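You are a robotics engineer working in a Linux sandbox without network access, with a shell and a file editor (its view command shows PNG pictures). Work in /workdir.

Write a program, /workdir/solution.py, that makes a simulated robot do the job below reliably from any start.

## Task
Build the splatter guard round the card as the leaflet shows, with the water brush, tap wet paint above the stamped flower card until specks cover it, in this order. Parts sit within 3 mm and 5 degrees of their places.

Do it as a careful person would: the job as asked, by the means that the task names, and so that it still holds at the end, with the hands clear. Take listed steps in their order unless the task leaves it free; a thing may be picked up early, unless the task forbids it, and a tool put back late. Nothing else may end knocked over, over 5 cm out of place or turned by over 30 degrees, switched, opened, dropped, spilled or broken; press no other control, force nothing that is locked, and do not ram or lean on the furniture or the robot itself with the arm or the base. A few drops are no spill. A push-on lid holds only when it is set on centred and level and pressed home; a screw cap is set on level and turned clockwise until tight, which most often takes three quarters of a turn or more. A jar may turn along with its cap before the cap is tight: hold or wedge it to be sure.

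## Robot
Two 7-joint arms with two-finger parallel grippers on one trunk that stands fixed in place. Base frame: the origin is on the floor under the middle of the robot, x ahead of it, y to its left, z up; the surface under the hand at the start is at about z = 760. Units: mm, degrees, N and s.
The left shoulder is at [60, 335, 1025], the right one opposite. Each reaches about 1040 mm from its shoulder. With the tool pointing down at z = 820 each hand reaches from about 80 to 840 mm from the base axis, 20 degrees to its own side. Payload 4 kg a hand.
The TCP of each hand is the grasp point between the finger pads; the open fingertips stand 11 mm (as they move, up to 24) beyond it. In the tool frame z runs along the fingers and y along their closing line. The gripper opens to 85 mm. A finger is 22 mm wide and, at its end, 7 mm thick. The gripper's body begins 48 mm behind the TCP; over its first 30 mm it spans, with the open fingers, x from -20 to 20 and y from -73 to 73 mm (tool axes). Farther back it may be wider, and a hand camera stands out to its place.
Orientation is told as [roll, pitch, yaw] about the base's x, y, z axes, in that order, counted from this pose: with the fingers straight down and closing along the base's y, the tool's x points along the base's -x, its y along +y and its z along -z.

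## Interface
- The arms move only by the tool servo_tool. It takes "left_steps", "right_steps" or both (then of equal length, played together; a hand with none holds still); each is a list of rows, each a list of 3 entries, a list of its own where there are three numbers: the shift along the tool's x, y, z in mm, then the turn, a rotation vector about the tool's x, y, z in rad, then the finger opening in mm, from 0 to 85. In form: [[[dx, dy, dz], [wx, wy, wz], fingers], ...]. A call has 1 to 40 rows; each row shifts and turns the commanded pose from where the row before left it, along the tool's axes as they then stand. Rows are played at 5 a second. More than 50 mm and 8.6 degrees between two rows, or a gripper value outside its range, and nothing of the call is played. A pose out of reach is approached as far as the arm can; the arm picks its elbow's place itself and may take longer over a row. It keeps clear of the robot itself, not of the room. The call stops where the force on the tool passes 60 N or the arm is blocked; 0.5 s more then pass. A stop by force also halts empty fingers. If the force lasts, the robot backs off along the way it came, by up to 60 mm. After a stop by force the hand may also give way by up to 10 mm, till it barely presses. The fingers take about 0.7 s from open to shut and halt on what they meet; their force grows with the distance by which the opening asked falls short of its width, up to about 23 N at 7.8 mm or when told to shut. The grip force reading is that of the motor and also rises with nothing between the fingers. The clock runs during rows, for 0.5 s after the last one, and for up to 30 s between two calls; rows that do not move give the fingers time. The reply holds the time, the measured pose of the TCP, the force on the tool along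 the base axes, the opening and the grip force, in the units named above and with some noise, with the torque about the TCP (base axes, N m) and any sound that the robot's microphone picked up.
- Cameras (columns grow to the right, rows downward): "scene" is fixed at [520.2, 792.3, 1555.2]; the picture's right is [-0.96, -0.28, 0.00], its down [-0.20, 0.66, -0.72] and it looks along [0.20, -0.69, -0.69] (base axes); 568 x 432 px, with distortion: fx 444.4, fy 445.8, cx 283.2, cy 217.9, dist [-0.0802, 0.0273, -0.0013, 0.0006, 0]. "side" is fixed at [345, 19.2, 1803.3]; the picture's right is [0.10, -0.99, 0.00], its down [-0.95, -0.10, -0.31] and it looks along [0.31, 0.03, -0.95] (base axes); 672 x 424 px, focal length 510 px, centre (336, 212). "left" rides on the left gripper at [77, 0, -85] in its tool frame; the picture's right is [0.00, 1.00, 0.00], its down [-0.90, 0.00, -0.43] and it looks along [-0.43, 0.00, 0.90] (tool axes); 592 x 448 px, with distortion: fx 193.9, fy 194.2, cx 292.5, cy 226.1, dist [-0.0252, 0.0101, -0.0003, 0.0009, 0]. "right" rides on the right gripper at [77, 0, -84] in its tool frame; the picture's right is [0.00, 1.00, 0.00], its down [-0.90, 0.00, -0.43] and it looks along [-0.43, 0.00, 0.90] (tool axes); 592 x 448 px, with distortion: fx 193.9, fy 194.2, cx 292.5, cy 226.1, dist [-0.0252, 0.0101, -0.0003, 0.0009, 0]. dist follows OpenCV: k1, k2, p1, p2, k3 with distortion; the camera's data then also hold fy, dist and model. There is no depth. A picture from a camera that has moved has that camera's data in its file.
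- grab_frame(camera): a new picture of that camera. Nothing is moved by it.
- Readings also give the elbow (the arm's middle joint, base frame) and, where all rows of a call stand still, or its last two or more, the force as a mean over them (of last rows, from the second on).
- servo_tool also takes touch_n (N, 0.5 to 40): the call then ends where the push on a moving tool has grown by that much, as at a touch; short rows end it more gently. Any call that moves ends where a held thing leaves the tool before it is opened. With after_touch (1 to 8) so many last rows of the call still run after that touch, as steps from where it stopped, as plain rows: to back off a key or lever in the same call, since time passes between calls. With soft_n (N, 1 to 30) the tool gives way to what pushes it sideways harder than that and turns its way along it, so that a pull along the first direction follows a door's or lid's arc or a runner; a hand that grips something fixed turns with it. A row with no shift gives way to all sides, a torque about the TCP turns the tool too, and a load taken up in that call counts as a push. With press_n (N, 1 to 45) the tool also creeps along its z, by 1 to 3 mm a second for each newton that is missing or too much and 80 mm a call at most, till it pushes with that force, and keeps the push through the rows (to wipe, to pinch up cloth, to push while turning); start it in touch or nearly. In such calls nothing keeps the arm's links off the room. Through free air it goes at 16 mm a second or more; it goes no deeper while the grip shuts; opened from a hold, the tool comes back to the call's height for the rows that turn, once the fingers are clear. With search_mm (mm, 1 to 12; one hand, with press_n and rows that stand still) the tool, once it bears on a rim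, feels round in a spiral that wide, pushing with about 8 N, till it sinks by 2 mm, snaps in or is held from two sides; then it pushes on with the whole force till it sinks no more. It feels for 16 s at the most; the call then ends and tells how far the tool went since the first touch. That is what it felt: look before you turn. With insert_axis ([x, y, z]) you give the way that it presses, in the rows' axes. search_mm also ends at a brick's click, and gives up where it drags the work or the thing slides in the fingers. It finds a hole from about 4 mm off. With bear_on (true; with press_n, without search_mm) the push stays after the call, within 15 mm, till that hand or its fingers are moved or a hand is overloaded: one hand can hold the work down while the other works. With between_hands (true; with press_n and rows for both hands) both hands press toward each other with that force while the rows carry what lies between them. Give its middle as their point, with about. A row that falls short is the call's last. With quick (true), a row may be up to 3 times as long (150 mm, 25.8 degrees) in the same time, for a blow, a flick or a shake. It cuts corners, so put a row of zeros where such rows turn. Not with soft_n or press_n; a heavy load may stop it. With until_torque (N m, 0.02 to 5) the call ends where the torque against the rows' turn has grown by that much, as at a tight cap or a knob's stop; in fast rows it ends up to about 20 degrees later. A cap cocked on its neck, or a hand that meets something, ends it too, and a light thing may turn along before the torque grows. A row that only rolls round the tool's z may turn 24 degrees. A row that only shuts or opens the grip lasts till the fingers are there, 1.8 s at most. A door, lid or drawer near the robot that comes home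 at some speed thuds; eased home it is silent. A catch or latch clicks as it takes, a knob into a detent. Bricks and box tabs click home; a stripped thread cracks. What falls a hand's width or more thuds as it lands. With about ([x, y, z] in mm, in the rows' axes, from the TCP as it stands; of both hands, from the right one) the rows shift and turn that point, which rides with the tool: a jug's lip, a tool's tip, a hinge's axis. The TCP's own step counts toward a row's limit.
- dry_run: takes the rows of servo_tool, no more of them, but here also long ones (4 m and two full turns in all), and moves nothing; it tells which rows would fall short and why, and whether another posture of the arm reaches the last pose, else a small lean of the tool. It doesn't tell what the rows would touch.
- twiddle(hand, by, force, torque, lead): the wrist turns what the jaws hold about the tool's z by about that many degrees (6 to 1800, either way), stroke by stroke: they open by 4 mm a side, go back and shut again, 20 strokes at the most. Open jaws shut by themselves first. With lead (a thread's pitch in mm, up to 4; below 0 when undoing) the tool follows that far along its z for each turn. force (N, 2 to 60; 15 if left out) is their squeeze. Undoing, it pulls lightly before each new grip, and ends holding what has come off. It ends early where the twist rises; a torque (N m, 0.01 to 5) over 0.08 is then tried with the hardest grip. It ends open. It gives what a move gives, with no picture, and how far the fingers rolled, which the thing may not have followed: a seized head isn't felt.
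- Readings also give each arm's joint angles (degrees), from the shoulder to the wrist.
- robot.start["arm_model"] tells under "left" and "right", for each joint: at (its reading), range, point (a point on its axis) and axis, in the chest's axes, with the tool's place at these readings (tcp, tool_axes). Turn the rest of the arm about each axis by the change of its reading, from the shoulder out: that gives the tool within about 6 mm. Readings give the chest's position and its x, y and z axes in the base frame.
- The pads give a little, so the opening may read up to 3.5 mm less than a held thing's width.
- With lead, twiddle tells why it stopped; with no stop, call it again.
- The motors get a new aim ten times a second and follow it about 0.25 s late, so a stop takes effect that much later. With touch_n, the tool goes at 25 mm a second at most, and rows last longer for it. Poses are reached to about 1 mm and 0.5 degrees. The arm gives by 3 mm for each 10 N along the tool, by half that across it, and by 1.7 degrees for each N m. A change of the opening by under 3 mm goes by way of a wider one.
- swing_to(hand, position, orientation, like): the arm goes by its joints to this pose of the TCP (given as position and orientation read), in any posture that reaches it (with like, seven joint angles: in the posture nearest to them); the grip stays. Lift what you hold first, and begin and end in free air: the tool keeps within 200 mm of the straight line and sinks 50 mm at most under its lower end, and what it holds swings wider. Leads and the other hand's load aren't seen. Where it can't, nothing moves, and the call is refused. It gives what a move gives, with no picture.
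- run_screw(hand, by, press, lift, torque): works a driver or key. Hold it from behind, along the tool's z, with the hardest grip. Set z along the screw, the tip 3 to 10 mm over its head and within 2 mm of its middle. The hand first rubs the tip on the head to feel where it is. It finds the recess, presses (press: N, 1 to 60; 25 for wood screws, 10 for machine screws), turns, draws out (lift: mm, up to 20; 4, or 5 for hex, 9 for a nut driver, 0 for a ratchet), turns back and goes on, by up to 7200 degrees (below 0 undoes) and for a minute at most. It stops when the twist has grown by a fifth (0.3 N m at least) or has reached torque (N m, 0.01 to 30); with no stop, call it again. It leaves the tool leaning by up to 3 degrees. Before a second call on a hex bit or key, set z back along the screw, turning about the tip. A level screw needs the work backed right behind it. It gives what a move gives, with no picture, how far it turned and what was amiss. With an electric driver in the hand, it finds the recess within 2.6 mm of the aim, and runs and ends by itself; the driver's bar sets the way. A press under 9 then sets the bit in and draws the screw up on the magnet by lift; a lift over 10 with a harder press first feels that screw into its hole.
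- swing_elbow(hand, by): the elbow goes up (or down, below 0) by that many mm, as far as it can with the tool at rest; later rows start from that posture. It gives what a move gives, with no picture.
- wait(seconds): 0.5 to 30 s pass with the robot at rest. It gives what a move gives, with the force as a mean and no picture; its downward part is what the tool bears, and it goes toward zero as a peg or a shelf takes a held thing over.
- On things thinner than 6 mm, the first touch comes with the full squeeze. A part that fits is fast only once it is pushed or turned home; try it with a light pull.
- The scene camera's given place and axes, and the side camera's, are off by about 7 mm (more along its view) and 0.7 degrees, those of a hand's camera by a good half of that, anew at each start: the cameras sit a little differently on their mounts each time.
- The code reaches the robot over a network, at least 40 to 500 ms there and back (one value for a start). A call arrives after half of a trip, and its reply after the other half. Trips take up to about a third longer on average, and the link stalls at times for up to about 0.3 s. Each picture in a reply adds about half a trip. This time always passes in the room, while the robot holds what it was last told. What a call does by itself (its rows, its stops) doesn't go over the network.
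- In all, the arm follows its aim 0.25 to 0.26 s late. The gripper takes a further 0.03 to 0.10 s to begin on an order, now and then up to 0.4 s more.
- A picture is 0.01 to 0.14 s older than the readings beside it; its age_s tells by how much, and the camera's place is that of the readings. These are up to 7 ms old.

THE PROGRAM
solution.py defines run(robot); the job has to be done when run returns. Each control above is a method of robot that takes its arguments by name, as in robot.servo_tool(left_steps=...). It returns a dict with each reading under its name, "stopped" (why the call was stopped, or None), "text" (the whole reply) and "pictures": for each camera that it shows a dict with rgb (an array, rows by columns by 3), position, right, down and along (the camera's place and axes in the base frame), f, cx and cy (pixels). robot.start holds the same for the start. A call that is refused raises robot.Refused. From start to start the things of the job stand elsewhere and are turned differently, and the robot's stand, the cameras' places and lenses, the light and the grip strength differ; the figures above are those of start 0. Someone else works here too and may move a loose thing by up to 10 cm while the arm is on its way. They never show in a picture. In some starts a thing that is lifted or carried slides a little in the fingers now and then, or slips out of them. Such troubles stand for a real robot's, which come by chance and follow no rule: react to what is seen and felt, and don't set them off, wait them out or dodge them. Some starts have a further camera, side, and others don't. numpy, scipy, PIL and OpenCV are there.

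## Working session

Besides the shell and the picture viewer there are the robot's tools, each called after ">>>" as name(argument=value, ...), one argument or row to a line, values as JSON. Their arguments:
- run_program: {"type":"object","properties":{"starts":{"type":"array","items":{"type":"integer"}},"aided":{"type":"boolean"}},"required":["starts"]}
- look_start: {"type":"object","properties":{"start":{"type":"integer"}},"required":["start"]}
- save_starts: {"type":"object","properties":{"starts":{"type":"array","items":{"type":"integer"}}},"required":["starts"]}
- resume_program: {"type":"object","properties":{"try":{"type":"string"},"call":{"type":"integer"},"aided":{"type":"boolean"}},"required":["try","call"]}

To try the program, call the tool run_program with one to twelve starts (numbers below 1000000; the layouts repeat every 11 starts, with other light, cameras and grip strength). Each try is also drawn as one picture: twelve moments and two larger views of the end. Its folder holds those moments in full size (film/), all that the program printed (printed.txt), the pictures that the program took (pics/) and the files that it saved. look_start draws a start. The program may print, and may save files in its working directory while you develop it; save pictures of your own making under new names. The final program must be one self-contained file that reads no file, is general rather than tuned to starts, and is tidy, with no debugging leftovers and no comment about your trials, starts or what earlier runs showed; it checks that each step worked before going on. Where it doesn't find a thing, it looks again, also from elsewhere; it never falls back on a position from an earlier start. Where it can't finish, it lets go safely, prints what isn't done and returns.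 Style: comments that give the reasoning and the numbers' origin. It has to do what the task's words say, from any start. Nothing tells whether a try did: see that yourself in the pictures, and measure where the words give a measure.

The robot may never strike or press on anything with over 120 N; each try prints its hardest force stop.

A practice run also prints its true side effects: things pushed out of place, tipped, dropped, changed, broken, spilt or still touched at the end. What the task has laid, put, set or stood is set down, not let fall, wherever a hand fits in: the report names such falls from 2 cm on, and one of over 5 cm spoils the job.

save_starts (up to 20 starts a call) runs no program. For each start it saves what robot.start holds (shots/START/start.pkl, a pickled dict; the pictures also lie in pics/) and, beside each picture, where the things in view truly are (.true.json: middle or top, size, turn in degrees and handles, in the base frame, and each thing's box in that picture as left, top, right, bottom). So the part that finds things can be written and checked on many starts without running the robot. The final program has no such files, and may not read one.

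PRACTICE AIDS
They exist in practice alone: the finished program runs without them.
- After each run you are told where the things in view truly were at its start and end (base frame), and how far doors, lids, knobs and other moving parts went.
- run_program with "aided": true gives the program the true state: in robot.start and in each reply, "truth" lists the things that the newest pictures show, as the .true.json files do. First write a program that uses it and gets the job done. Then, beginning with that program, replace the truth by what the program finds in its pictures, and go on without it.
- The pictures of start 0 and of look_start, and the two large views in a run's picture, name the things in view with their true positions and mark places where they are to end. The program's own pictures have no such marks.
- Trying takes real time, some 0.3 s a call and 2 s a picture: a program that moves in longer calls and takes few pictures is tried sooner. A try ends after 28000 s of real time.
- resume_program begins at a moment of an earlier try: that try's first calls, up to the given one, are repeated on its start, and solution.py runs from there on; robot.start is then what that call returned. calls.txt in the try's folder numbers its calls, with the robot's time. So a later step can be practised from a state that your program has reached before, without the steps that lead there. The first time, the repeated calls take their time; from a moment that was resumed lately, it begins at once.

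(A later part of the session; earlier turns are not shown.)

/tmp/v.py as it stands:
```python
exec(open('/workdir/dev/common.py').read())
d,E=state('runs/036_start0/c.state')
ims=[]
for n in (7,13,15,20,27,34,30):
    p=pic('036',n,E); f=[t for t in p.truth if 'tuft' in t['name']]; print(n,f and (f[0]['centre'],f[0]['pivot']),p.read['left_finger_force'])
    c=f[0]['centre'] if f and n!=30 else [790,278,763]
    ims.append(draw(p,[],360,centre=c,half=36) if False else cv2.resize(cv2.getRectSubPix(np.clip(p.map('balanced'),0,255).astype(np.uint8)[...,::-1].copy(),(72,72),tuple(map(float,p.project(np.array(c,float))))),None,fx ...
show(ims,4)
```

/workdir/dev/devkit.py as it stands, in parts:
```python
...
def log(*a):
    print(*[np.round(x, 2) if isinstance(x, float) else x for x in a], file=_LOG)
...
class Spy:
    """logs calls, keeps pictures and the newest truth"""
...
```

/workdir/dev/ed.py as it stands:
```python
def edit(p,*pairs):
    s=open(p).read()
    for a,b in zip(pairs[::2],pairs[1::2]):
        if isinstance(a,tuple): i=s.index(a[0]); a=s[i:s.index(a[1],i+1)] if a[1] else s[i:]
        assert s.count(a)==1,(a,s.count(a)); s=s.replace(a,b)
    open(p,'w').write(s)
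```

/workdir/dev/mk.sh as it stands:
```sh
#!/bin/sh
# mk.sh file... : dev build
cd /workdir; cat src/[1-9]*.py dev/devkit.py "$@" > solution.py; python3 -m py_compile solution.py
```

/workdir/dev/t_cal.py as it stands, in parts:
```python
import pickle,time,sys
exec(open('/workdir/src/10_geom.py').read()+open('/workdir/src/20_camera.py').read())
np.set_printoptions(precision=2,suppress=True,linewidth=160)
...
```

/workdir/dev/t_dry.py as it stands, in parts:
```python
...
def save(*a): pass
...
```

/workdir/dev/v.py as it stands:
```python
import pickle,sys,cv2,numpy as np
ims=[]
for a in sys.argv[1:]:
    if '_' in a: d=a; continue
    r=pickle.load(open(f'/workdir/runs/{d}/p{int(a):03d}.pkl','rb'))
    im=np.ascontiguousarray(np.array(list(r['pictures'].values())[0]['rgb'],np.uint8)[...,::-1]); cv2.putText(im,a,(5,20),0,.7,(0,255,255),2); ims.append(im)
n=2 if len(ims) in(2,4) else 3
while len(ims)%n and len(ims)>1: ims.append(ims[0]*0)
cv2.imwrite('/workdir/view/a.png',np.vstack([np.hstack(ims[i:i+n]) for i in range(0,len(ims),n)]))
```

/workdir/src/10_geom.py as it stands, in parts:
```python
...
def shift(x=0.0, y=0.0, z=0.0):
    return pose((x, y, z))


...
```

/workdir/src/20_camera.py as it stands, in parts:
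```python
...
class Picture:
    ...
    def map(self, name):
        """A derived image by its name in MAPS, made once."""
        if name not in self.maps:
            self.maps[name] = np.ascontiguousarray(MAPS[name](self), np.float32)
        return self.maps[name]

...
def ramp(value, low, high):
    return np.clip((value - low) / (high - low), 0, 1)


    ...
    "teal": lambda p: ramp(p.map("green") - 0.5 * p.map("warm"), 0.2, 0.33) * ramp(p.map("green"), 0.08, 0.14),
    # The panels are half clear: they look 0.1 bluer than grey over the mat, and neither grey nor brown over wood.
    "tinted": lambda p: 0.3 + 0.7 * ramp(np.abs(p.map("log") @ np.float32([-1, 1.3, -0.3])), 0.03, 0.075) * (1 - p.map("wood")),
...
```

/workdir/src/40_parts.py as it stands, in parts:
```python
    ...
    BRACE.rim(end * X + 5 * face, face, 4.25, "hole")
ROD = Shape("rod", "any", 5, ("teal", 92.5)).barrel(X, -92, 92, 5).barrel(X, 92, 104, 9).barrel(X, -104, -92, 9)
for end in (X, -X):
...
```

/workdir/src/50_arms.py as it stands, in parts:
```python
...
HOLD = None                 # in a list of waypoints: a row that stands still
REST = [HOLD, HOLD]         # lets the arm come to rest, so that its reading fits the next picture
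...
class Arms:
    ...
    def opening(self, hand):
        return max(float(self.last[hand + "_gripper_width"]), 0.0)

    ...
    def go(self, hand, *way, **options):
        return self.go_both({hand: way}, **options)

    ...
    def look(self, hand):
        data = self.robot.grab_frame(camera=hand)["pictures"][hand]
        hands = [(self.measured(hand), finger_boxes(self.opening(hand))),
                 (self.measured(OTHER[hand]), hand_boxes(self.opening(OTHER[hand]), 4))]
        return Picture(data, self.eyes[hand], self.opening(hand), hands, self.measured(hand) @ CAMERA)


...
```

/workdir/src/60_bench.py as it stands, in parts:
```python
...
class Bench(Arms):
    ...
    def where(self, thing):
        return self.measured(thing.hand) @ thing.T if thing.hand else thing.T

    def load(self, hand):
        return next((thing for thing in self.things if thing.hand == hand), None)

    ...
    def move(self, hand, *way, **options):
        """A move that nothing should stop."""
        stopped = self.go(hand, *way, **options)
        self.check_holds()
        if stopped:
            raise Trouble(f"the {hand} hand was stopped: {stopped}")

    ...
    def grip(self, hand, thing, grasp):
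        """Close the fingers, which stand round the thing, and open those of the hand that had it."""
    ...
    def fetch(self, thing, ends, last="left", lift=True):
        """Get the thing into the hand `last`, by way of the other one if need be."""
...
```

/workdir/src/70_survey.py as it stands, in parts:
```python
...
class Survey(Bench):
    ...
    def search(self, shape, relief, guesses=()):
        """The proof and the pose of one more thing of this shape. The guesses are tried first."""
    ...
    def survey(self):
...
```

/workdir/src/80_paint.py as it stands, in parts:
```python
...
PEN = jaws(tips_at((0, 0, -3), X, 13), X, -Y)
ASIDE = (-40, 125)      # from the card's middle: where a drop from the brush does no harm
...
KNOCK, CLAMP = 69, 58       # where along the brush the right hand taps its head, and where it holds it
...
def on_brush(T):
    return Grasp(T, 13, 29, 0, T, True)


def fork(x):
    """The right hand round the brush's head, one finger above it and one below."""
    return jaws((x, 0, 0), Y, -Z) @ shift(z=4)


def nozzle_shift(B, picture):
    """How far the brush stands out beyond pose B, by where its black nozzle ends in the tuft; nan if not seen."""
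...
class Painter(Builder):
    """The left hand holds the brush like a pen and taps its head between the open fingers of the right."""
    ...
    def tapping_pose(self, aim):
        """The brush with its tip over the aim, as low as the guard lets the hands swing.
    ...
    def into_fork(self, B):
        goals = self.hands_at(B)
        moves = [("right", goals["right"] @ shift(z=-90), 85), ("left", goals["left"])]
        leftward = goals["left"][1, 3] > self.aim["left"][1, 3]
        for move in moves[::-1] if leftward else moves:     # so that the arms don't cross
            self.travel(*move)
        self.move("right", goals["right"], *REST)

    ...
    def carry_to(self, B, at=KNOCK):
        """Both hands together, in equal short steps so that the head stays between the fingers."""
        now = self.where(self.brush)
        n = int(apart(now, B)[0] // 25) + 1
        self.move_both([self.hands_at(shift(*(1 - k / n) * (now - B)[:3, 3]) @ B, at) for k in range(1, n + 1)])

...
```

View /workdir/view/a.png

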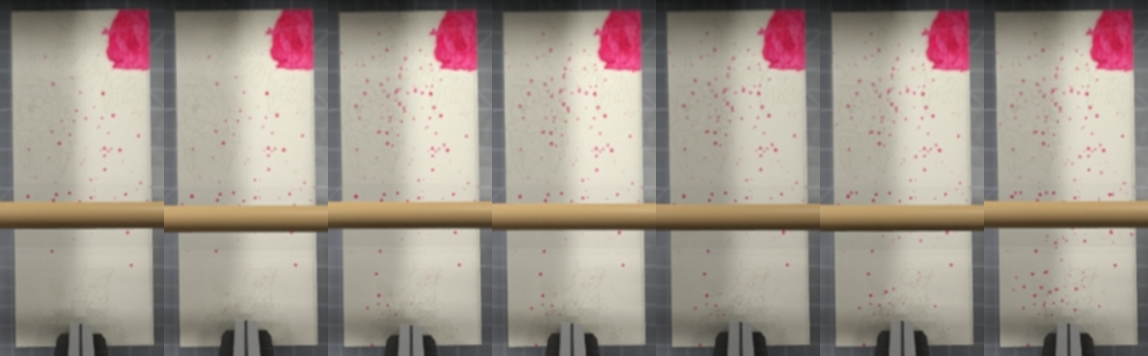

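```bash
cd /workdir; sed -n '/===== load 0/,/===== load 2/p' runs/073_start207/log.txt | grep -v " pic \|SAVED\|specks\|refit card" | sed 's/array//g;s/  */ /g;s/, /,/g;s/ F\[[^]]*\]//g;s/ t[0-9.]* / /' | cut -c1-175
```

```text
===== load 0
 tap pose (-40,125) 130
#317 L3 [531.5,409.0,919.0] w13.0 R3 [579.7,345.4,901.7] w85.0 
#318 R1 [579.7,345.3,901.5] w19.7 
#319 R4 [579.8,345.3,901.6] w11.8 
 pinch right 11.76 4.7 11.8
#320 L2 [531.4,409.0,918.9] w28.8 
 nozzle 2.0 1.42
 held 
#322 L3 [531.0,406.6,913.7] w28.8 
#323 L4 [531.1,406.7,913.8] w18.8 
#324 L1 [531.1,406.7,913.7] w18.8 
#325 L4 [531.1,406.7,913.7] w13.2 
 pinch left 11.76 4.9 13.2
#326 R2 [579.8,345.3,901.5] w27.5 
#327 R3 [579.3,345.9,901.4] w85.2 
#328 R4 [509.3,292.9,926.7] w0.2 
#329 L10 [588.3,494.1,938.5] w13.2 q[-21,31,13,91,-38,54,89] e1386 
 refit palette [ 0.33 0.16 -0.03 0. 0.01 -0.49] 0.96 rival []
#331 L24 [588.9,493.2,929.3] w13.2 q[-21,32,13,92,-39,53,90] e1380 
 tap pose (20,0) 175
#332 R7 [576.4,158.0,969.4] w84.8 
#333 L10 [589.3,282.9,961.5] w13.2 q[-41,48,-16,114,-87,68,144] e1309 
#334 R5 [644.9,212.1,944.6] w84.8 
 tap pose (20,0) 175
#335 L3 [589.1,282.8,959.0] w13.2 R3 [644.6,210.9,944.6] w84.8 
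 nozzle -0.5 1.46
 before 5.6
#337 L15 [589.4,282.4,958.5] w13.2 q[-40,48,-15,114,-87,68,144] e1308 R15 [644.7,212.5,945.7] w84.8 q[85,78,78,97,-160,46,-9] e1102 {'quick': 1.0} 
 after 5.8 
 tap pose (-40,125) 130
#339 L8 [530.0,410.3,913.5] w13.2 q[-53,55,-8,106,-71,78,144] e1264 R8 [579.7,344.6,899.1] w84.8 q[93,84,75,81,-163,23,-13] e1063 
#340 R3 [580.0,346.0,900.8] w84.8 
#341 R1 [579.9,346.0,900.5] w18.9 
#342 R4 [580.0,345.9,900.3] w12.0 
 pinch right 11.76 15.0 12.0
#343 L2 [530.1,410.2,913.7] w29.5 
 nozzle 2.0 1.46
 held 
#345 L3 [530.6,409.3,915.0] w29.5 
#346 L1 [530.6,409.3,915.0] w18.7 
#347 L4 [530.7,409.3,915.0] w13.0 
 pinch left 11.76 4.4 13.0
#348 L4 [530.6,409.4,915.1] w13.0 
 pinch left 11.54 5.9 13.0
#349 R2 [580.0,345.9,900.4] w28.5 
#350 R3 [580.0,345.8,900.4] w84.9 
 tap pose (80,8) 150
#351 L9 [648.5,293.1,936.8] w13.0 q[-37,54,-15,102,-86,66,138] e1274 R9 [704.0,218.1,920.2] w84.9 q[77,83,78,86,-161,44,-11] e1072 
 nozzle 0.5 1.52
 before 5.2
#353 L15 [648.8,291.0,936.0] w13.0 q[-37,54,-15,102,-86,66,138] e1273 R15 [709.2,219.4,919.2] w84.9 q[76,83,78,85,-161,43,-11] e1074 {'quick': 1.0} 
 after 7.9 
===== load 1
 tap pose (-40,125) 130
#355 L9 [529.4,412.5,916.8] w13.0 q[-53,54,-7,106,-70,79,143] e1271 R9 [578.7,342.9,903.3] w84.9 q[93,84,75,82,-163,24,-13] e1064 
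#356 R3 [577.7,346.3,903.7] w84.9 
#357 R3 [578.0,347.6,902.7] w84.9 
#358 R1 [578.0,347.6,902.5] w19.4 
#359 R4 [578.1,347.3,902.8] w12.6 
 pinch right 11.54 9.1 12.6
#360 L2 [529.8,412.5,917.1] w29.5 
 nozzle 4.0 1.46
 held 
#362 L3 [531.7,409.0,915.6] w29.5 
#363 L4 [531.7,409.1,915.5] w18.8 
#364 L1 [531.7,409.1,915.5] w18.8 
#365 L4 [531.6,409.1,915.5] w13.0 
 pinch left 11.54 8.7 13.0
#366 L4 [531.7,409.1,915.5] w13.0 
 pinch left 11.8 4.1 13.0
#367 L4 [531.6,409.1,915.5] w13.0 
 pinch left 11.52 8.6 13.0
#368 L4 [531.6,409.2,915.5] w13.0 
 pinch left 11.8 40.0 13.0
#369 R2 [578.1,347.3,903.0] w28.4 
#370 R3 [578.2,347.3,902.9] w85.3 
#371 R4 [508.3,294.7,929.3] w0.0 
#372 L10 [588.1,490.7,941.8] w13.0 q[-20,31,14,92,-38,54,88] e1384 
#373 R13 [530.8,180.0,802.7] w0.0 q[45,60,-29,70,-114,-56,82] e1239 
 refit palette [ 0.06 0.03 -0.03 0. 0.01 -0.01] 0.97 rival []
#376 L24 [588.4,492.9,931.7] w13.0 q[-20,32,14,92,-39,53,90] e1381 
 tap pose (-50,0) 130
#377 R15 [505.8,159.7,923.2] w85.2 q[28,56,-39,120,-22,-74,-67] e1265 
#378 L13 [519.8,285.3,917.5] w13.0 q[-42,52,-9,124,-86,72,158] e1286 
#379 R4 [575.3,211.5,899.0] w85.2 
 tap pose (-50,0) 130
#380 L3 [520.1,285.1,915.9] w13.0 R3 [575.2,211.5,899.1] w85.2 
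 nozzle 20.0 0.23
 tap pose (-40,125) 130
#382 L8 [530.1,411.4,914.6] w13.0 q[-51,54,-4,107,-72,81,144] e1272 R8 [580.4,346.7,900.5] w85.2 q[42,68,-35,78,-32,-52,-52] e1187 
#383 R1 [580.0,346.5,899.8] w19.1 
#384 R4 [580.1,346.4,899.9] w12.0 
 pinch right 11.8 14.4 12.0
#385 L2 [530.1,411.9,916.1] w28.7 
 nozzle -0.5 1.46
 held 
#387 L3 [528.2,409.6,914.5] w28.7 
#388 L3 [530.2,410.2,914.5] w28.7 
#389 L1 [530.2,410.3,914.6] w18.7 
#390 L4 [530.2,410.6,914.5] w13.1 
 pinch left 11.8 40.3 13.1
#391 L4 [529.9,410.6,914.4] w13.1 
 pinch left 11.8 6.1 13.1
#392 R2 [580.3,346.2,900.7] w28.5 
#393 R3 [580.3,346.2,900.6] w85.0 
#394 L8 [520.1,284.8,914.8] w13.1 q[-43,52,-10,124,-86,71,159] e1284 R8 [573.4,212.0,900.5] w85.0 q[29,61,-36,104,-20,-62,-64] e1233 
 before 5.4
#395 L15 [518.4,282.1,914.5] w13.1 q[-43,52,-10,124,-86,71,159] e1285 R15 [575.4,212.4,901.1] w85.0 q[30,61,-35,104,-20,-62,-64] e1231 {'quick': 1.0} 
 after 6.2 
 tap pose (-40,125) 130
#397 L8 [529.2,409.4,915.5] w13.1 q[-51,54,-4,107,-72,81,144] e1275 R8 [578.3,345.3,901.0] w85.0 q[42,67,-35,79,-32,-52,-53] e1189 
#398 R3 [577.5,345.8,901.8] w85.0 
#399 R1 [577.3,345.8,901.4] w18.8 
#400 R4 [577.3,345.7,901.3] w12.3 
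 pinch right 11.8 6.7 12.3
#401 L2 [529.1,409.3,915.4] w28.5 
 nozzle 4.0 1.45
 held 
#403 L3 [530.9,407.4,913.8] w28.5 
#404 L1 [530.8,407.3,913.8] w18.7 
#405 L4 [530.7,407.3,913.9] w13.0 
 pinch left 11.8 5.6 13.0
#406 R2 [577.4,345.8,901.3] w28.1 
#407 R3 [577.3,345.8,901.3] w85.3 
 tap pose (90,0) 145
#408 L10 [660.4,284.8,932.6] w13.0 q[-34,54,-13,101,-88,67,138] e1269 R10 [713.8,210.8,913.7] w85.3 q[22,65,-36,83,-13,-41,-61] e1207 
 nozzle 0.0 1.28
 before 5.8
#410 L15 [661.7,283.7,930.5] w13.0 q[-33,55,-12,100,-88,68,138] e1271 R15 [712.6,209.5,914.9] w85.3 q[21,65,-36,83,-13,-41,-61] e1207 {'quick': 1.0} 
 after 5.8 
===== load 2
```

```bash
cd /workdir; cat > dev/taps.py <<'EOF'
import sys,re
for run in sys.argv[1:]:
    L=open(f'/workdir/runs/{run}/log.txt').read().split('\n'); t=0; out=''; print(run); on=False
    for l in L:
        m=re.match(r'#(\d+) t([\d.]+)',l)
        if l.startswith('===== load'): on=True; pend=''
        if not on:
            if m: t=float(m[2])
            continue
        if l.startswith('  tap pose') and '125' not in l.split(')')[0]: aim=l[11:].replace(' ','')
        if l.startswith('  pinch'): w=l.split(); out+=f' {w[1][0]}{float(w[3]):.0f}' + (f'/{w[2]}' if w[1][0]=='l' and len(sys.argv)<3 else '')
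        if l.startswith('  after'): out+=f' a{float(l.split()[1]):.0f}]'
        if l.startswith('MISHAP'): out+=' MISHAP'
        if m:
            if 'quick' in l: out+=f' [{aim} {float(m[2])-t:.1f}s'
            t=float(m[2])
        if l.startswith('  specks'): w=l.split(); print('  ',w[3].rjust(3),'at',re.search(r'mid \[\s*(-?\d+)',l)[1].rjust(3),out); out=''
EOF
python3 dev/taps.py 073_start207;  python3 dev/taps.py 072_start{132,134,136,138,140,142}
```

```text
073_start207
    41 at  19  r5 l5/11.76 [(20,0)175 4.4s a6] r15 l4/11.76 l6/11.54 [(80,8)150 4.5s a8] r9 l9/11.54 l4/11.8 l9/11.52 l40/11.8
     7 at -12  r14 l40/11.8 l6/11.8 [(-50,0)130 3.9s a6] r7 l6/11.8 [(90,0)145 4.5s a6] r9 l4/11.8 l8/11.56 l6/11.8
    39 at  53  [(-50,0)130 4.5s a6] r9 l5/11.8 [(90,0)145 4.5s a6] r8 l5/11.8
     5 at  44  r15 l40/11.8 l5/11.8 [(-40,-8)140 3.8s a6] r4 l6/11.8 [(30,0)175 4.5s a5] r5 l36/11.8 l6/11.8
     6 at  57  r4 l40/11.8 l5/11.8 [(-40,-8)140 3.9s a5] r6 l5/11.8 [(40,0)170 4.5s a5] r4 l5/11.8
    12 at -50  r16 l6/11.8 [(-40,-8)145 3.9s a6] r5 l4/11.8 l9/11.6 l40/11.8 l15/11.8 [(30,0)175 4.5s a6] r4 l5/11.8
    19 at -60  [(-40,-8)140 4.6s a6] r6 l4/11.8 l9/11.58 l6/11.8 r5 l5/11.8 [(70,-8)155 3.9s a6] r15 l5/11.8
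072_start132
    67 at  49  r7 l5 r4 l6 [(20,0)160 3.9s a6] r6 l6 [(80,8)135 4.3s a6] r4 l7 l6
    42 at -34  [(-40,0)145 4.4s a7] r6 l4 l5 [(-40,0)145 4.4s a6] r4 l6
    42 at -46  [(-50,-8)130 4.3s a6] r5 l5 [(0,0)160 4.4s MISHAP r5 l5
    38 at  38  [(0,0)160 4.4s a5] r7 l6 l6 [(80,-8)140 4.4s a5] r6 l5
072_start134
    49 at  29  r9 l5 [(20,0)170 3.9s a5] r3 l4 l5 [(80,8)145 3.9s a5] r6 l4 l5
    40 at  28  [(-40,-8)145 3.9s a7] r7 l5 [(30,8)170 3.9s a5] r6 l5
    41 at -37  [(-40,0)140 3.8s a6] r8 l5 [(-30,-8)160 3.8s a5] r7 l4 l6 l5
    37 at  -4  [(-30,0)160 3.8s a6] r6 l6 [(90,0)140 3.9s a7] r8 l4 l7 l7 l5
    30 at  25  [(0,8)165 3.8s a5] r6 l4 l4 l5 [(80,0)145 3.8s a6] r8 l7 l7 l5
072_start136
    33 at  34  r4 l5 [(20,0)170 3.7s a5] r7 l4 l8 l5 [(80,8)145 3.7s a4] r6 l5
    47 at -30  [(-40,0)140 3.7s a5] r4 l5 [(0,0)160 3.7s a5] r6 l4 l6 l5
    40 at  39  [(-30,0)160 3.7s a5] r6 l4 l7 l5 [(80,0)145 3.8s a5] r7 l4 l4 l6
    32 at  36  [(-10,0)160 3.8s a7] r9 l7 l6 [(90,-8)140 3.7s a6] r7 l5
    38 at -33  [(-10,8)160 3.7s a4] r7 l4 l7 l5 [(-30,0)160 3.7s MISHAP r7 l5
072_start138
    48 at  20  r4 l4 l4 l6 [(20,0)170 4.0s a6] r6 l6 [(80,8)145 4.0s a5] r7 l5
    43 at -59  [(-50,0)130 4.0s a5] r6 l5 [(90,0)145 4.0s a5] r8 l5
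    26 at   1  [(-20,8)160 4.0s a5] r6 l5 [(90,0)145 4.0s a5] r5 l5
    22 at  59  [(-30,8)160 4.0s a5] r5 l6 [(90,-8)145 4.0s a5] r7 l5
    35 at  -2  [(10,8)170 4.0s a5] r6 l6 [(-40,8)140 4.0s a6] r6 l5
    44 at -36  [(-30,0)160 4.0s a5] r6 l6 [(90,-8)145 4.0s a5] r6 l5
072_start140
    39 at  37  r6 l6 [(20,0)170 4.3s a7] r9 l5 [(80,8)145 4.3s a5] r8 l6
    26 at  20  [(-40,0)135 4.3s a6] r7 l5 [(0,8)160 4.2s a5] r6 l5
    41 at  -8  [(-40,0)135 4.2s a6] r7 l5 [(10,8)165 4.2s a6] r14 l5
    39 at -70  [(-50,-8)130 4.2s a6] r14 l5 [(90,0)140 4.2s a5] r6 l7 l4 l7 l5
    41 at  34  [(90,0)140 4.3s a5] r8 l4 l6 [(-10,8)160 4.2s a6] r7 l8 l4 l6
072_start142
    43 at  18  r16 l6 l5 [(20,0)170 3.8s a6] r7 l41 l6 [(80,8)145 3.7s a6] r7 l4 l6
    37 at -61  r7 l6 [(-40,0)145 3.6s a10] r14 l6 [(80,8)145 3.8s a6] r16 l6
    13 at  53  [(80,0)145 3.8s a5] r7 l9 l6 [(-20,0)165 3.8s a6] r7 l6
    26 at  22  [(0,8)165 3.7s a5] r6 l44 l5 [(80,0)145 3.8s a5] r8 l41 l5
    37 at  39  [(-30,-8)160 3.7s a6] r5 l5 [(80,0)145 3.8s a5] r8 l5
    25 at  -4  [(-10,8)165 3.8s a5] r7 l13 l6 [(80,-8)150 3.7s MISHAP r7 l6
```

```bash
cd /workdir; python3 - <<'EOF'
import glob,re,collections
for f in sorted(glob.glob('runs/07[0-3]*/log.txt')):
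    d=collections.defaultdict(list)
    for l in open(f):
        if l.startswith('  pinch left'):
            w=l.split(); d[round(float(w[2]),1)].append(float(w[3])); op=w[4]
    if d: print(f[5:-8],op,' '.join(f"{k}:"+','.join(f'{x:.0f}' for x in sorted(v)) for k,v in sorted(d.items())))
EOF
grep -n "finger_force\|grip force" runs/073_start207/calls.txt | head -3; sed -n '362,369p' runs/073_start207/calls.txt | cut -c1-200; python3 dev/v.py 073_start207 336 381 409
```

```text
072_start107 13.3 10.3:7 10.5:4,7 10.6:5,5,5,5,5,5,6,6,6,6,6,6,6,6,7 10.8:4,4,6 10.9:4,5,5 11.2:3 11.4:4
072_start111 13.1 11.1:5,6,6,8 11.3:5,6,8,9 11.4:5,6,6,6,7,8,8,9,9 11.5:4,6,7,7,7,7 11.6:4,4,5,5,5,7 11.7:3,4,7 11.8:3,4,4,4,4,4,4,4,4,4,4,34
072_start132 13.2 11.0:5,5,5,6,6 11.1:5,6,6,6,7 11.2:5,6 11.3:4,6 11.4:4
072_start133 13.1 10.9:5 11.4:3
072_start134 13.4 10.8:6,7 10.9:5,7 11.0:4,4,5,5,5,5,5,6 11.1:7 11.2:4,4,5,7 11.4:4,5,5,7 11.6:4,5,5
072_start136 13.2 10.5:6,7 10.6:7,8 10.7:4,7 10.8:4,5,5,5,6,6 10.9:4,4,5,5,5,5 11.0:4,4,5,5,5,5 11.4:3
072_start138 13.0 10.3:5,5,5,5,5,5,5,5,6,6,6,6,6 10.4:4 10.7:4,5 10.9:4 11.4:3
072_start140 13.1 11.3:6,8 11.4:5,5,5,5,5,5,6,6,6,7,7 11.5:6 11.7:4,4,5 11.8:4
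072_start142 12.9 11.4:9 11.5:6,6,6,6,9 11.8:4,5,5,5,5,5,5,6,6,6,6,6,6,13,41,41,44
073_start207 13.0 11.4:7,9 11.5:6,9,9 11.6:8,9,9 11.8:3,4,4,4,4,4,5,5,5,5,5,5,5,5,5,5,5,6,6,6,6,6,6,6,15,36,40,40,40,40,40
362 793.5 s servo_tool
363 796.2 s servo_tool
364 797.2 s servo_tool
365 799.1 s servo_tool
366 801.0 s servo_tool
367 803.1 s servo_tool
368 805.9 s servo_tool
369 807.4 s servo_tool
```

View /workdir/view/a.png

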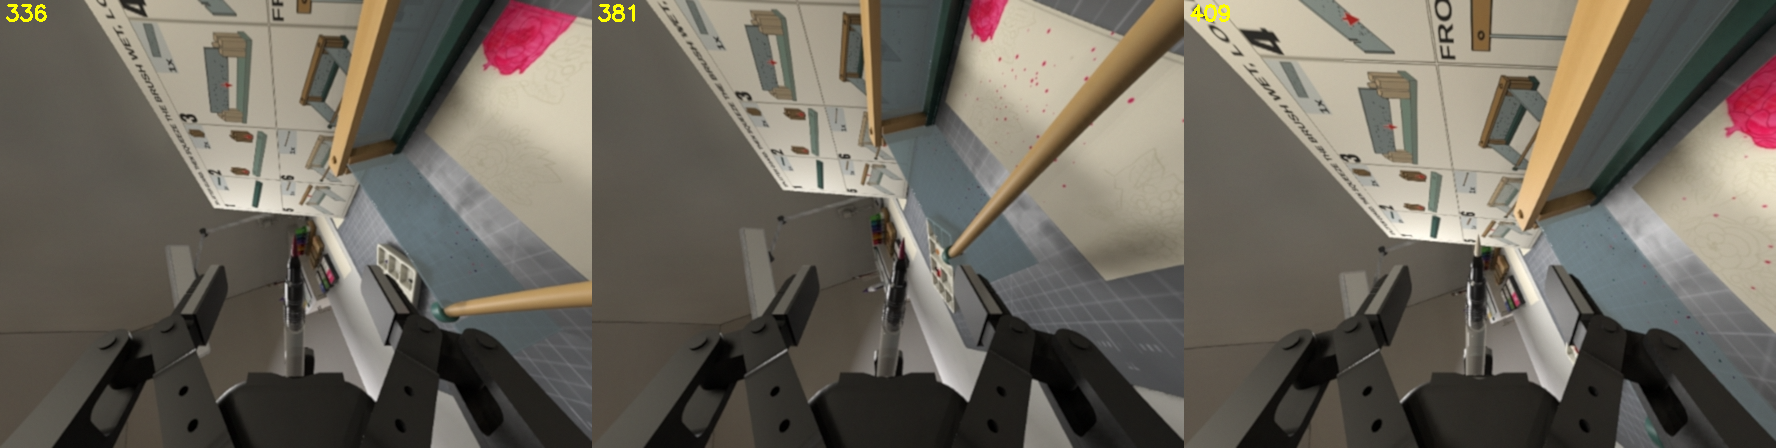

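```bash
cd /workdir; cat dev/main_x.py; cat > /tmp/e8.py <<'EOF'
exec(open('dev/ed.py').read())
edit('src/20_camera.py','''    # The panels are half clear''','''    "greenish": lambda p: ramp(p.map("green") - 0.5 * p.map("warm"), 0.08, 0.16),
    # The panels are half clear''')
edit('src/40_parts.py','("teal", 92.5)','("greenish", 92.5)')
EOF
python3 /tmp/e8.py
cat > dev/main_g.py <<'EOF'
import traceback
def run(robot):
    r=Spy(robot); j=Painter(r)
    try:
        j.survey()
        j.fetch(j.brush, lambda g: 0 if g.final and g.plain[2, 0] > 0 else np.inf)
        j.into_fork(j.tapping_pose(ASIDE))
        j.carry_to(j.tapping_pose(ASIDE), CLAMP)
        j.grip("right", j.brush, on_brush(fork(CLAMP)))
        j.brush.T = j.brush.T @ shift(np.nan_to_num(nozzle_shift(j.where(j.brush), j.look("right"))))
        j.move("left", j.where(j.brush) @ PEN, *REST, step=5)
        save(j,'pinch')
        for order in (12.2,11.8,11.5,11.2,10.8,10.2):
            out=[]
            for frm in (15.3,15.3,17,17,20):
                j.go('left',frm); t=j.last['t']; w0=j.opening('left')
                j.go('left',order); a=[j.last['left_finger_force']]; dt=j.last['t']-t
                for k in range(2): j.go('left',HOLD); a.append(j.last['left_finger_force'])
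                out.append(f"{w0}>{j.opening('left')} {dt:.1f}s "+'/'.join(f'{x:.0f}' for x in a))
            log('EXP',order,' | '.join(out))
        log(j.last['text'])
    except Exception: log(traceback.format_exc())
EOF
dev/mk.sh dev/main_g.py; python3 dev/lint.py | grep -v unused
```

```text
import traceback
def run(robot):
    j=Painter(Spy(robot)); rng=np.random.default_rng(int(os.getcwd().split('start')[-1]))
    try:
        j.survey()
        for name,(shape,_) in STEPS.items(): j.add(shape,j.seat_of(name))
        virtual=j.things[-7:]; old=j.screens; j.screens=lambda *b: old(*b,*virtual)
        j.fetch(j.brush,lambda g:0 if g.final and g.plain[2,0]>0 else np.inf)
        xs=list(rng.permutation([-75,-55,-20,10,45,80]))+list(rng.permutation([-65,0,70]))
        for load in range(3):
            for rnd in range(3):
                aim=(int(xs.pop(0)),12)
                j.into_fork(j.tapping_pose(ASIDE)); j.regrip(rnd==0)
                if rnd==0:
                    j.move("right", j.aim["right"] @ shift(z=-90)); j.travel("left", j.dab(0, 60)); j.load_brush(); j.into_fork(j.tapping_pose(aim))
                log('ROUND',rnd,aim); j.tap(aim)
                j.move("right", j.aim["right"] @ shift(z=-90), 0); j.travel('left',j.hands_at(j.tapping_pose(ASIDE))['left']); j.count_specks()
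    except Exception: log(traceback.format_exc())
unknown self attrs {'HEADINGS'}
```

>>> run_program(
  starts=[207,142,138],
  aided=true,
)

```text
start 207: the program ran to its end; ended at 303 s after 185 calls; force stops 0; side effects: water brush/cap is still touched; picture: runs/074_start207/film.png
truly, at the start (base frame, mm): grooved post middle [622.0, -355.0, 801.0], turned -130.0 degrees; long guard panel middle [586.0, -103.0, 805.0], turned 0.0 degrees; grooved post middle [558.0, -364.0, 801.0], turned -77.0 degrees; long guard panel middle [586.0, -141.0, 805.0], turned 0.0 degrees; short guard panel middle [582.0, -179.0, 798.0], turned 0.0 degrees; wooden guard brace middle [583.0, -268.0, 774.0], turned 0.0 degrees; wooden tapping rod middle [583.0, -303.0, 786.0], turned -90.0 degrees; water brush middle [610.0, 16.0, 770.0], turned 90.0 degrees; stamped flower card middle [643.0, 178.0, 763.0], its own corners [[535.0, 222.0, 763.0], [536.0, 133.0, 763.0], [752.0, 135.0, 763.0], [751.0, 223.0, 763.0]], 100% lying open; water brush head middle [540.0, 16.0, 770.0], turned 90.0 degrees; cutting mat middle [701.0, 250.0, 761.0], turned -90.0 degrees; small project board middle [582.0, -203.0, 773.0], turned -90.0 degrees; green guard rail middle [776.0, 179.0, 770.0], turned -90.0 degrees; sponge middle [745.0, -425.0, 776.0]; splatter guard leaflet middle [884.0, 260.0, 902.0], turned -90.0 degrees; porcelain palette middle [620.0, 435.0, 771.0], turned -55.0 degrees
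truly, at the end (base frame, mm): grooved post middle [622.0, -355.0, 801.0], turned -130.0 degrees; long guard panel middle [586.0, -103.0, 805.0], turned 0.0 degrees; grooved post middle [558.0, -364.0, 801.0], turned -77.0 degrees; long guard panel middle [586.0, -141.0, 805.0], turned 0.0 degrees; short guard panel middle [582.0, -179.0, 798.0], turned 0.0 degrees; wooden guard brace middle [583.0, -268.0, 774.0], turned 0.0 degrees; wooden tapping rod middle [583.0, -303.0, 786.0], turned -90.0 degrees; water brush middle [543.0, 389.0, 913.0], turned 136.0 degrees; stamped flower card middle [643.0, 178.0, 763.0], its own corners [[535.0, 222.0, 763.0], [536.0, 133.0, 763.0], [752.0, 135.0, 763.0], [751.0, 223.0, 763.0]], 100% lying open; water brush head middle [582.0, 333.0, 900.0], turned 136.0 degrees; water brush tuft middle [600.0, 308.0, 895.0], turned to 0.2 degrees (shut 0.0, open 65.0); porcelain palette middle [620.0, 435.0, 771.0], turned -55.0 degrees; cutting mat middle [701.0, 250.0, 761.0], turned -90.0 degrees; green guard rail middle [776.0, 179.0, 770.0], turned -90.0 degrees; splatter guard leaflet middle [884.0, 260.0, 902.0], turned -90.0 degrees; paper offcut middle [856.0, 505.0, 763.0], its own corners [[810.0, 542.0, 763.0], [802.0, 482.0, 763.0], [901.0, 469.0, 763.0], [909.0, 528.0, 763.0]], 100% lying open
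truly, parts that move: water brush tuft turns from 0 (shut) to 65 (open) degrees: 0 at the start, 0 to 0.2 on the way, 0.2 at the end

start 142: the program ran to its end; ended at 244 s after 189 calls; force stops 0; side effects: water brush/cap is still touched; picture: runs/074_start142/film.png
truly, at the start (base frame, mm): grooved post middle [500.0, -216.0, 799.0], turned -10.0 degrees; long guard panel middle [591.0, -35.0, 805.0], turned 0.0 degrees; grooved post middle [657.0, -153.0, 812.0], turned -90.0 degrees; long guard panel middle [591.0, -73.0, 805.0], turned 0.0 degrees; short guard panel middle [587.0, -111.0, 798.0], turned 0.0 degrees; wooden guard brace middle [583.0, -355.0, 765.0], turned -42.0 degrees; wooden tapping rod middle [587.0, -235.0, 786.0], turned -89.0 degrees; water brush middle [610.0, 66.0, 770.0], turned 90.0 degrees; stamped flower card middle [643.0, 228.0, 763.0], its own corners [[535.0, 272.0, 763.0], [536.0, 183.0, 763.0], [752.0, 185.0, 763.0], [751.0, 273.0, 763.0]], 100% lying open; water brush head middle [540.0, 66.0, 770.0], turned 90.0 degrees; cutting mat middle [701.0, 300.0, 761.0], turned -90.0 degrees; green guard rail middle [776.0, 229.0, 770.0], turned -90.0 degrees; small project board middle [587.0, -135.0, 773.0], turned -90.0 degrees; porcelain palette middle [620.0, 485.0, 771.0], turned -55.0 degrees; splatter guard leaflet middle [884.0, 310.0, 902.0], turned -90.0 degrees
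truly, at the end (base frame, mm): grooved post middle [500.0, -216.0, 799.0], turned -10.0 degrees; long guard panel middle [591.0, -35.0, 805.0], turned 0.0 degrees; grooved post middle [657.0, -153.0, 812.0], turned -90.0 degrees; long guard panel middle [591.0, -73.0, 805.0], turned 0.0 degrees; short guard panel middle [587.0, -111.0, 798.0], turned 0.0 degrees; wooden guard brace middle [583.0, -355.0, 765.0], turned -42.0 degrees; wooden tapping rod middle [587.0, -235.0, 786.0], turned -89.0 degrees; water brush middle [543.0, 439.0, 914.0], turned 68.0 degrees; stamped flower card middle [643.0, 228.0, 763.0], its own corners [[535.0, 272.0, 763.0], [536.0, 183.0, 763.0], [752.0, 185.0, 763.0], [751.0, 273.0, 763.0]], 100% lying open; water brush head middle [582.0, 383.0, 901.0], turned 68.0 degrees; water brush tuft middle [600.0, 358.0, 895.0], turned to 0.2 degrees (shut 0.0, open 65.0); porcelain palette middle [620.0, 485.0, 771.0], turned -55.0 degrees; cutting mat middle [701.0, 300.0, 761.0], turned -90.0 degrees; green guard rail middle [776.0, 229.0, 770.0], turned -90.0 degrees; splatter guard leaflet middle [884.0, 310.0, 902.0], turned -90.0 degrees; paper offcut middle [856.0, 555.0, 763.0], its own corners [[810.0, 592.0, 763.0], [802.0, 532.0, 763.0], [901.0, 519.0, 763.0], [909.0, 578.0, 763.0]], 100% lying open
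truly, parts that move: water brush tuft turns from 0 (shut) to 65 (open) degrees: 0 at the start, 0 to 0.2 on the way, 0.2 at the end

start 138: the program ran to its end; ended at 260 s after 188 calls; force stops 0; side effects: water brush/cap is still touched; picture: runs/074_start138/film.png
truly, at the start (base frame, mm): grooved post middle [547.0, -291.0, 801.0], turned -94.0 degrees; long guard panel middle [588.0, -38.0, 805.0], turned -1.0 degrees; grooved post middle [567.0, -150.0, 810.0], turned -134.0 degrees; long guard panel middle [587.0, -76.0, 805.0], turned -1.0 degrees; short guard panel middle [582.0, -114.0, 798.0], turned -1.0 degrees; wooden guard brace middle [580.0, -203.0, 774.0], turned -1.0 degrees; wooden tapping rod middle [580.0, -239.0, 786.0], turned -91.0 degrees; water brush middle [610.0, 66.0, 770.0], turned 90.0 degrees; stamped flower card middle [643.0, 228.0, 763.0], its own corners [[535.0, 272.0, 763.0], [536.0, 183.0, 763.0], [752.0, 185.0, 763.0], [751.0, 273.0, 763.0]], 100% lying open; small project board middle [582.0, -138.0, 773.0], turned -91.0 degrees; water brush head middle [540.0, 66.0, 770.0], turned 90.0 degrees; sponge middle [745.0, -375.0, 776.0]; paper towel middle [775.0, -230.0, 760.0], its own corners [[721.0, -169.0, 760.0], [710.0, -279.0, 760.0], [829.0, -291.0, 760.0], [840.0, -182.0, 760.0]], 100% lying open; rinse jar middle [800.0, -100.0, 801.0], turned -90.0 degrees
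truly, at the end (base frame, mm): grooved post middle [547.0, -291.0, 801.0], turned -94.0 degrees; long guard panel middle [588.0, -38.0, 805.0], turned -1.0 degrees; grooved post middle [567.0, -150.0, 810.0], turned -134.0 degrees; long guard panel middle [587.0, -76.0, 805.0], turned -1.0 degrees; short guard panel middle [582.0, -114.0, 798.0], turned -1.0 degrees; wooden guard brace middle [580.0, -203.0, 774.0], turned -1.0 degrees; wooden tapping rod middle [580.0, -239.0, 786.0], turned -91.0 degrees; water brush middle [542.0, 438.0, 913.0], turned 64.0 degrees; stamped flower card middle [643.0, 228.0, 763.0], its own corners [[535.0, 272.0, 763.0], [536.0, 183.0, 763.0], [752.0, 185.0, 763.0], [751.0, 273.0, 763.0]], 100% lying open; water brush head middle [581.0, 382.0, 900.0], turned 64.0 degrees; water brush tuft middle [599.0, 357.0, 894.0], turned to 0.2 degrees (shut 0.0, open 65.0); porcelain palette middle [620.0, 485.0, 771.0], turned -55.0 degrees; cutting mat middle [701.0, 300.0, 761.0], turned -90.0 degrees; green guard rail middle [776.0, 229.0, 770.0], turned -90.0 degrees; splatter guard leaflet middle [884.0, 310.0, 902.0], turned -90.0 degrees; paper offcut middle [856.0, 555.0, 763.0], its own corners [[810.0, 592.0, 763.0], [802.0, 532.0, 763.0], [901.0, 519.0, 763.0], [909.0, 578.0, 763.0]], 100% lying open
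truly, parts that move: water brush tuft turns from 0 (shut) to 65 (open) degrees: 0 at the start, 0 to 0.2 on the way, 0.2 at the end
```

```bash
cd /workdir; for s in 207 142 138; do echo $s; grep "EXP\|Error\|search rod" runs/074_start$s/log.txt; done; tail -5 runs/074_start207/log.txt | cut -c1-600
```

```text
207
search rod 0.76 [ 583.2 -303.2  785.6] rpy[   5.5    0.1 -179.5]
EXP 12.2 15.6>13.4 1.5s 4/4/4 | 15.6>13.0 1.1s 1/2/1 | 17.0>13.3 1.1s 3/4/3 | 17.0>13.2 1.3s 4/4/4 | 19.5>13.3 1.2s 4/4/4
EXP 11.8 15.7>13.3 1.1s 4/4/4 | 15.8>13.2 1.6s 4/4/5 | 16.7>13.1 1.8s 6/6/6 | 17.0>13.2 1.1s 4/4/5 | 19.6>13.3 1.3s 4/4/4
EXP 11.5 15.6>13.2 1.6s 8/8/9 | 15.5>12.9 2.0s 8/9/9 | 17.6>13.5 1.9s 9/9/9 | 17.7>13.5 1.9s 9/8/9 | 20.2>13.2 1.8s 9/9/9
EXP 11.2 15.6>13.2 1.6s 12/12/11 | 15.1>13.2 1.4s 11/11/11 | 17.0>13.2 1.6s 11/11/11 | 17.1>13.0 1.5s 12/11/12 | 20.4>13.2 1.9s 9/9/9
EXP 10.8 15.4>13.1 1.3s 14/14/13 | 15.3>13.3 1.3s 8/9/9 | 18.0>13.1 1.3s 14/14/13 | 17.3>13.0 1.3s 10/9/10 | 20.2>13.2 1.3s 14/13/14
EXP 10.2 15.2>13.3 1.6s 15/14/14 | 15.2>13.4 1.1s 14/14/14 | 17.1>13.0 1.2s 18/18/18 | 17.1>13.0 1.3s 14/14/14 | 20.3>13.1 1.4s 14/14/14
142
search rod 0.63 [ 586.9 -235.2  785.4] rpy[-0.3  0.3  0.6]
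EXP 12.2 15.6>13.5 1.2s 1/1/1 | 15.0>13.0 1.3s 3/4/3 | 16.8>13.3 1.0s 4/5/4 | 16.8>13.0 1.0s 4/4/5 | 19.7>13.0 1.0s 5/4/4
EXP 11.8 15.1>13.2 1.3s 32/40/40 | 14.7>13.2 0.8s 11/41/40 | 16.8>13.2 1.5s 5/6/6 | 17.0>13.0 1.0s 5/4/4 | 19.6>13.2 1.0s 5/4/5
EXP 11.5 14.7>13.2 1.3s 9/9/9 | 15.5>13.2 1.6s 9/9/9 | 17.5>13.5 1.5s 9/9/9 | 17.7>13.1 1.5s 9/9/9 | 20.3>13.2 1.5s 9/8/9
EXP 11.2 15.5>13.3 1.1s 11/11/11 | 15.1>13.2 1.2s 12/12/12 | 17.2>13.1 1.2s 11/11/12 | 17.2>13.2 1.1s 12/12/12 | 20.2>13.1 1.2s 12/12/12
EXP 10.8 15.0>13.0 0.9s 14/14/14 | 15.2>13.2 1.0s 10/9/9 | 17.5>13.3 1.0s 14/13/13 | 16.8>13.4 1.0s 10/9/9 | 20.6>13.1 1.0s 14/14/14
EXP 10.2 15.1>12.9 1.3s 14/13/13 | 15.1>13.2 1.2s 15/14/14 | 17.4>12.9 1.2s 15/15/14 | 17.4>13.4 1.2s 15/15/14 | 20.4>13.2 1.2s 14/14/15
138
search rod 0.81 [ 579.6 -238.5  785.8] rpy[  5.9   0.1 178.7]
EXP 12.2 15.6>13.2 1.4s 2/2/2 | 14.7>13.6 1.5s 2/2/3 | 16.6>13.3 1.1s 2/2/2 | 16.8>13.1 1.1s 2/2/1 | 20.1>13.5 1.1s 2/2/2
EXP 11.8 14.6>13.3 1.4s 2/2/2 | 15.5>12.9 1.4s 2/2/1 | 17.1>13.5 1.1s 2/1/2 | 17.1>13.3 1.1s 2/2/2 | 19.7>13.1 1.1s 1/2/2
EXP 11.5 14.9>13.2 1.4s 4/3/4 | 17.1>13.3 1.0s 2/2/2 | 16.8>13.4 1.6s 4/4/4 | 17.1>13.0 1.2s 3/2/2 | 19.8>13.2 1.6s 4/4/4
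EXP 11.2 15.4>13.1 1.4s 4/4/3 | 17.3>13.0 0.9s 3/4/4 | 16.8>13.4 1.1s 4/4/4 | 16.9>13.2 1.1s 3/4/4 | 19.6>13.1 1.1s 3/4/4
EXP 10.8 16.8>13.3 1.1s 3/4/4 | 19.2>13.3 0.9s 4/4/4 | 16.9>13.0 1.1s 4/4/4 | 16.9>13.2 1.1s 4/4/4 | 19.4>13.0 1.1s 4/4/4
EXP 10.2 15.5>13.3 1.1s 6/6/6 | 15.6>13.2 1.1s 6/6/6 | 16.8>13.3 1.1s 6/6/5 | 16.9>13.0 1.1s 6/5/6 | 19.8>12.8 1.2s 7/6/6
right_joint angles: [36.6, 71.7, -47.5, 78.7, -28.5, -56.2, -42.4]
right_elbow: [380.7, -98.2, 1160.2]
left joints allow a turn about the tool's z of: [30.0, -320.0]
chest position: [0.0, -0.1, 1024.7]
chest axes: [[1.0, 0.0, 0.0], [0.0, 1.0, 0.0], [0.0, 0.0, 1.0]]
```

```bash
cd /workdir; grep -B1 -A1 "  nozzle" runs/073_start207/log.txt | grep -v "^--" | paste - - - | grep -v held | awk '{print $1,$5,$6}' | tr '\n' ';'; python3 - <<'EOF'
import pickle,cv2,numpy as np,re
L=open('/workdir/runs/073_start207/log.txt').read().split('\n')
ims=[]
for i,l in enumerate(L):
    if l.startswith('  nozzle') and 'held' not in L[i+1]:
        n=int(re.match(r'#(\d+)',L[i-1])[1]); r=pickle.load(open(f'/workdir/runs/073_start207/p{n:03d}.pkl','rb'))
        im=np.array(r['pictures']['right']['rgb'],np.uint8)[215:380,265:330,::-1]; im=cv2.resize(im,None,fx=2.4,fy=2.4,interpolation=cv2.INTER_CUBIC); cv2.putText(im,f'{n} {l.split()[2]}',(2,16),0,.55,(0,255,255),1); ims.append(im)
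while len(ims)%9: ims.append(ims[0]*0)
cv2.imwrite('/workdir/view/a.png',np.vstack([np.hstack(ims[i:i+9]) for i in range(0,len(ims),9)]))
EOF
```

```text
#336 -0.5 1.46;#352 0.5 1.52;#381 20.0 0.23;#409 0.0 1.28;#438 0.0 1.45;#453 0.5 1.55;#481 -18.0 0.74;#511 -1.5 1.06;#537 -19.5 0.53;#569 -0.5 1.4;#594 20.5 0.33;#624 -1.0 1.11;#649 0.0 1.37;#667 -20.0 0.71;
```

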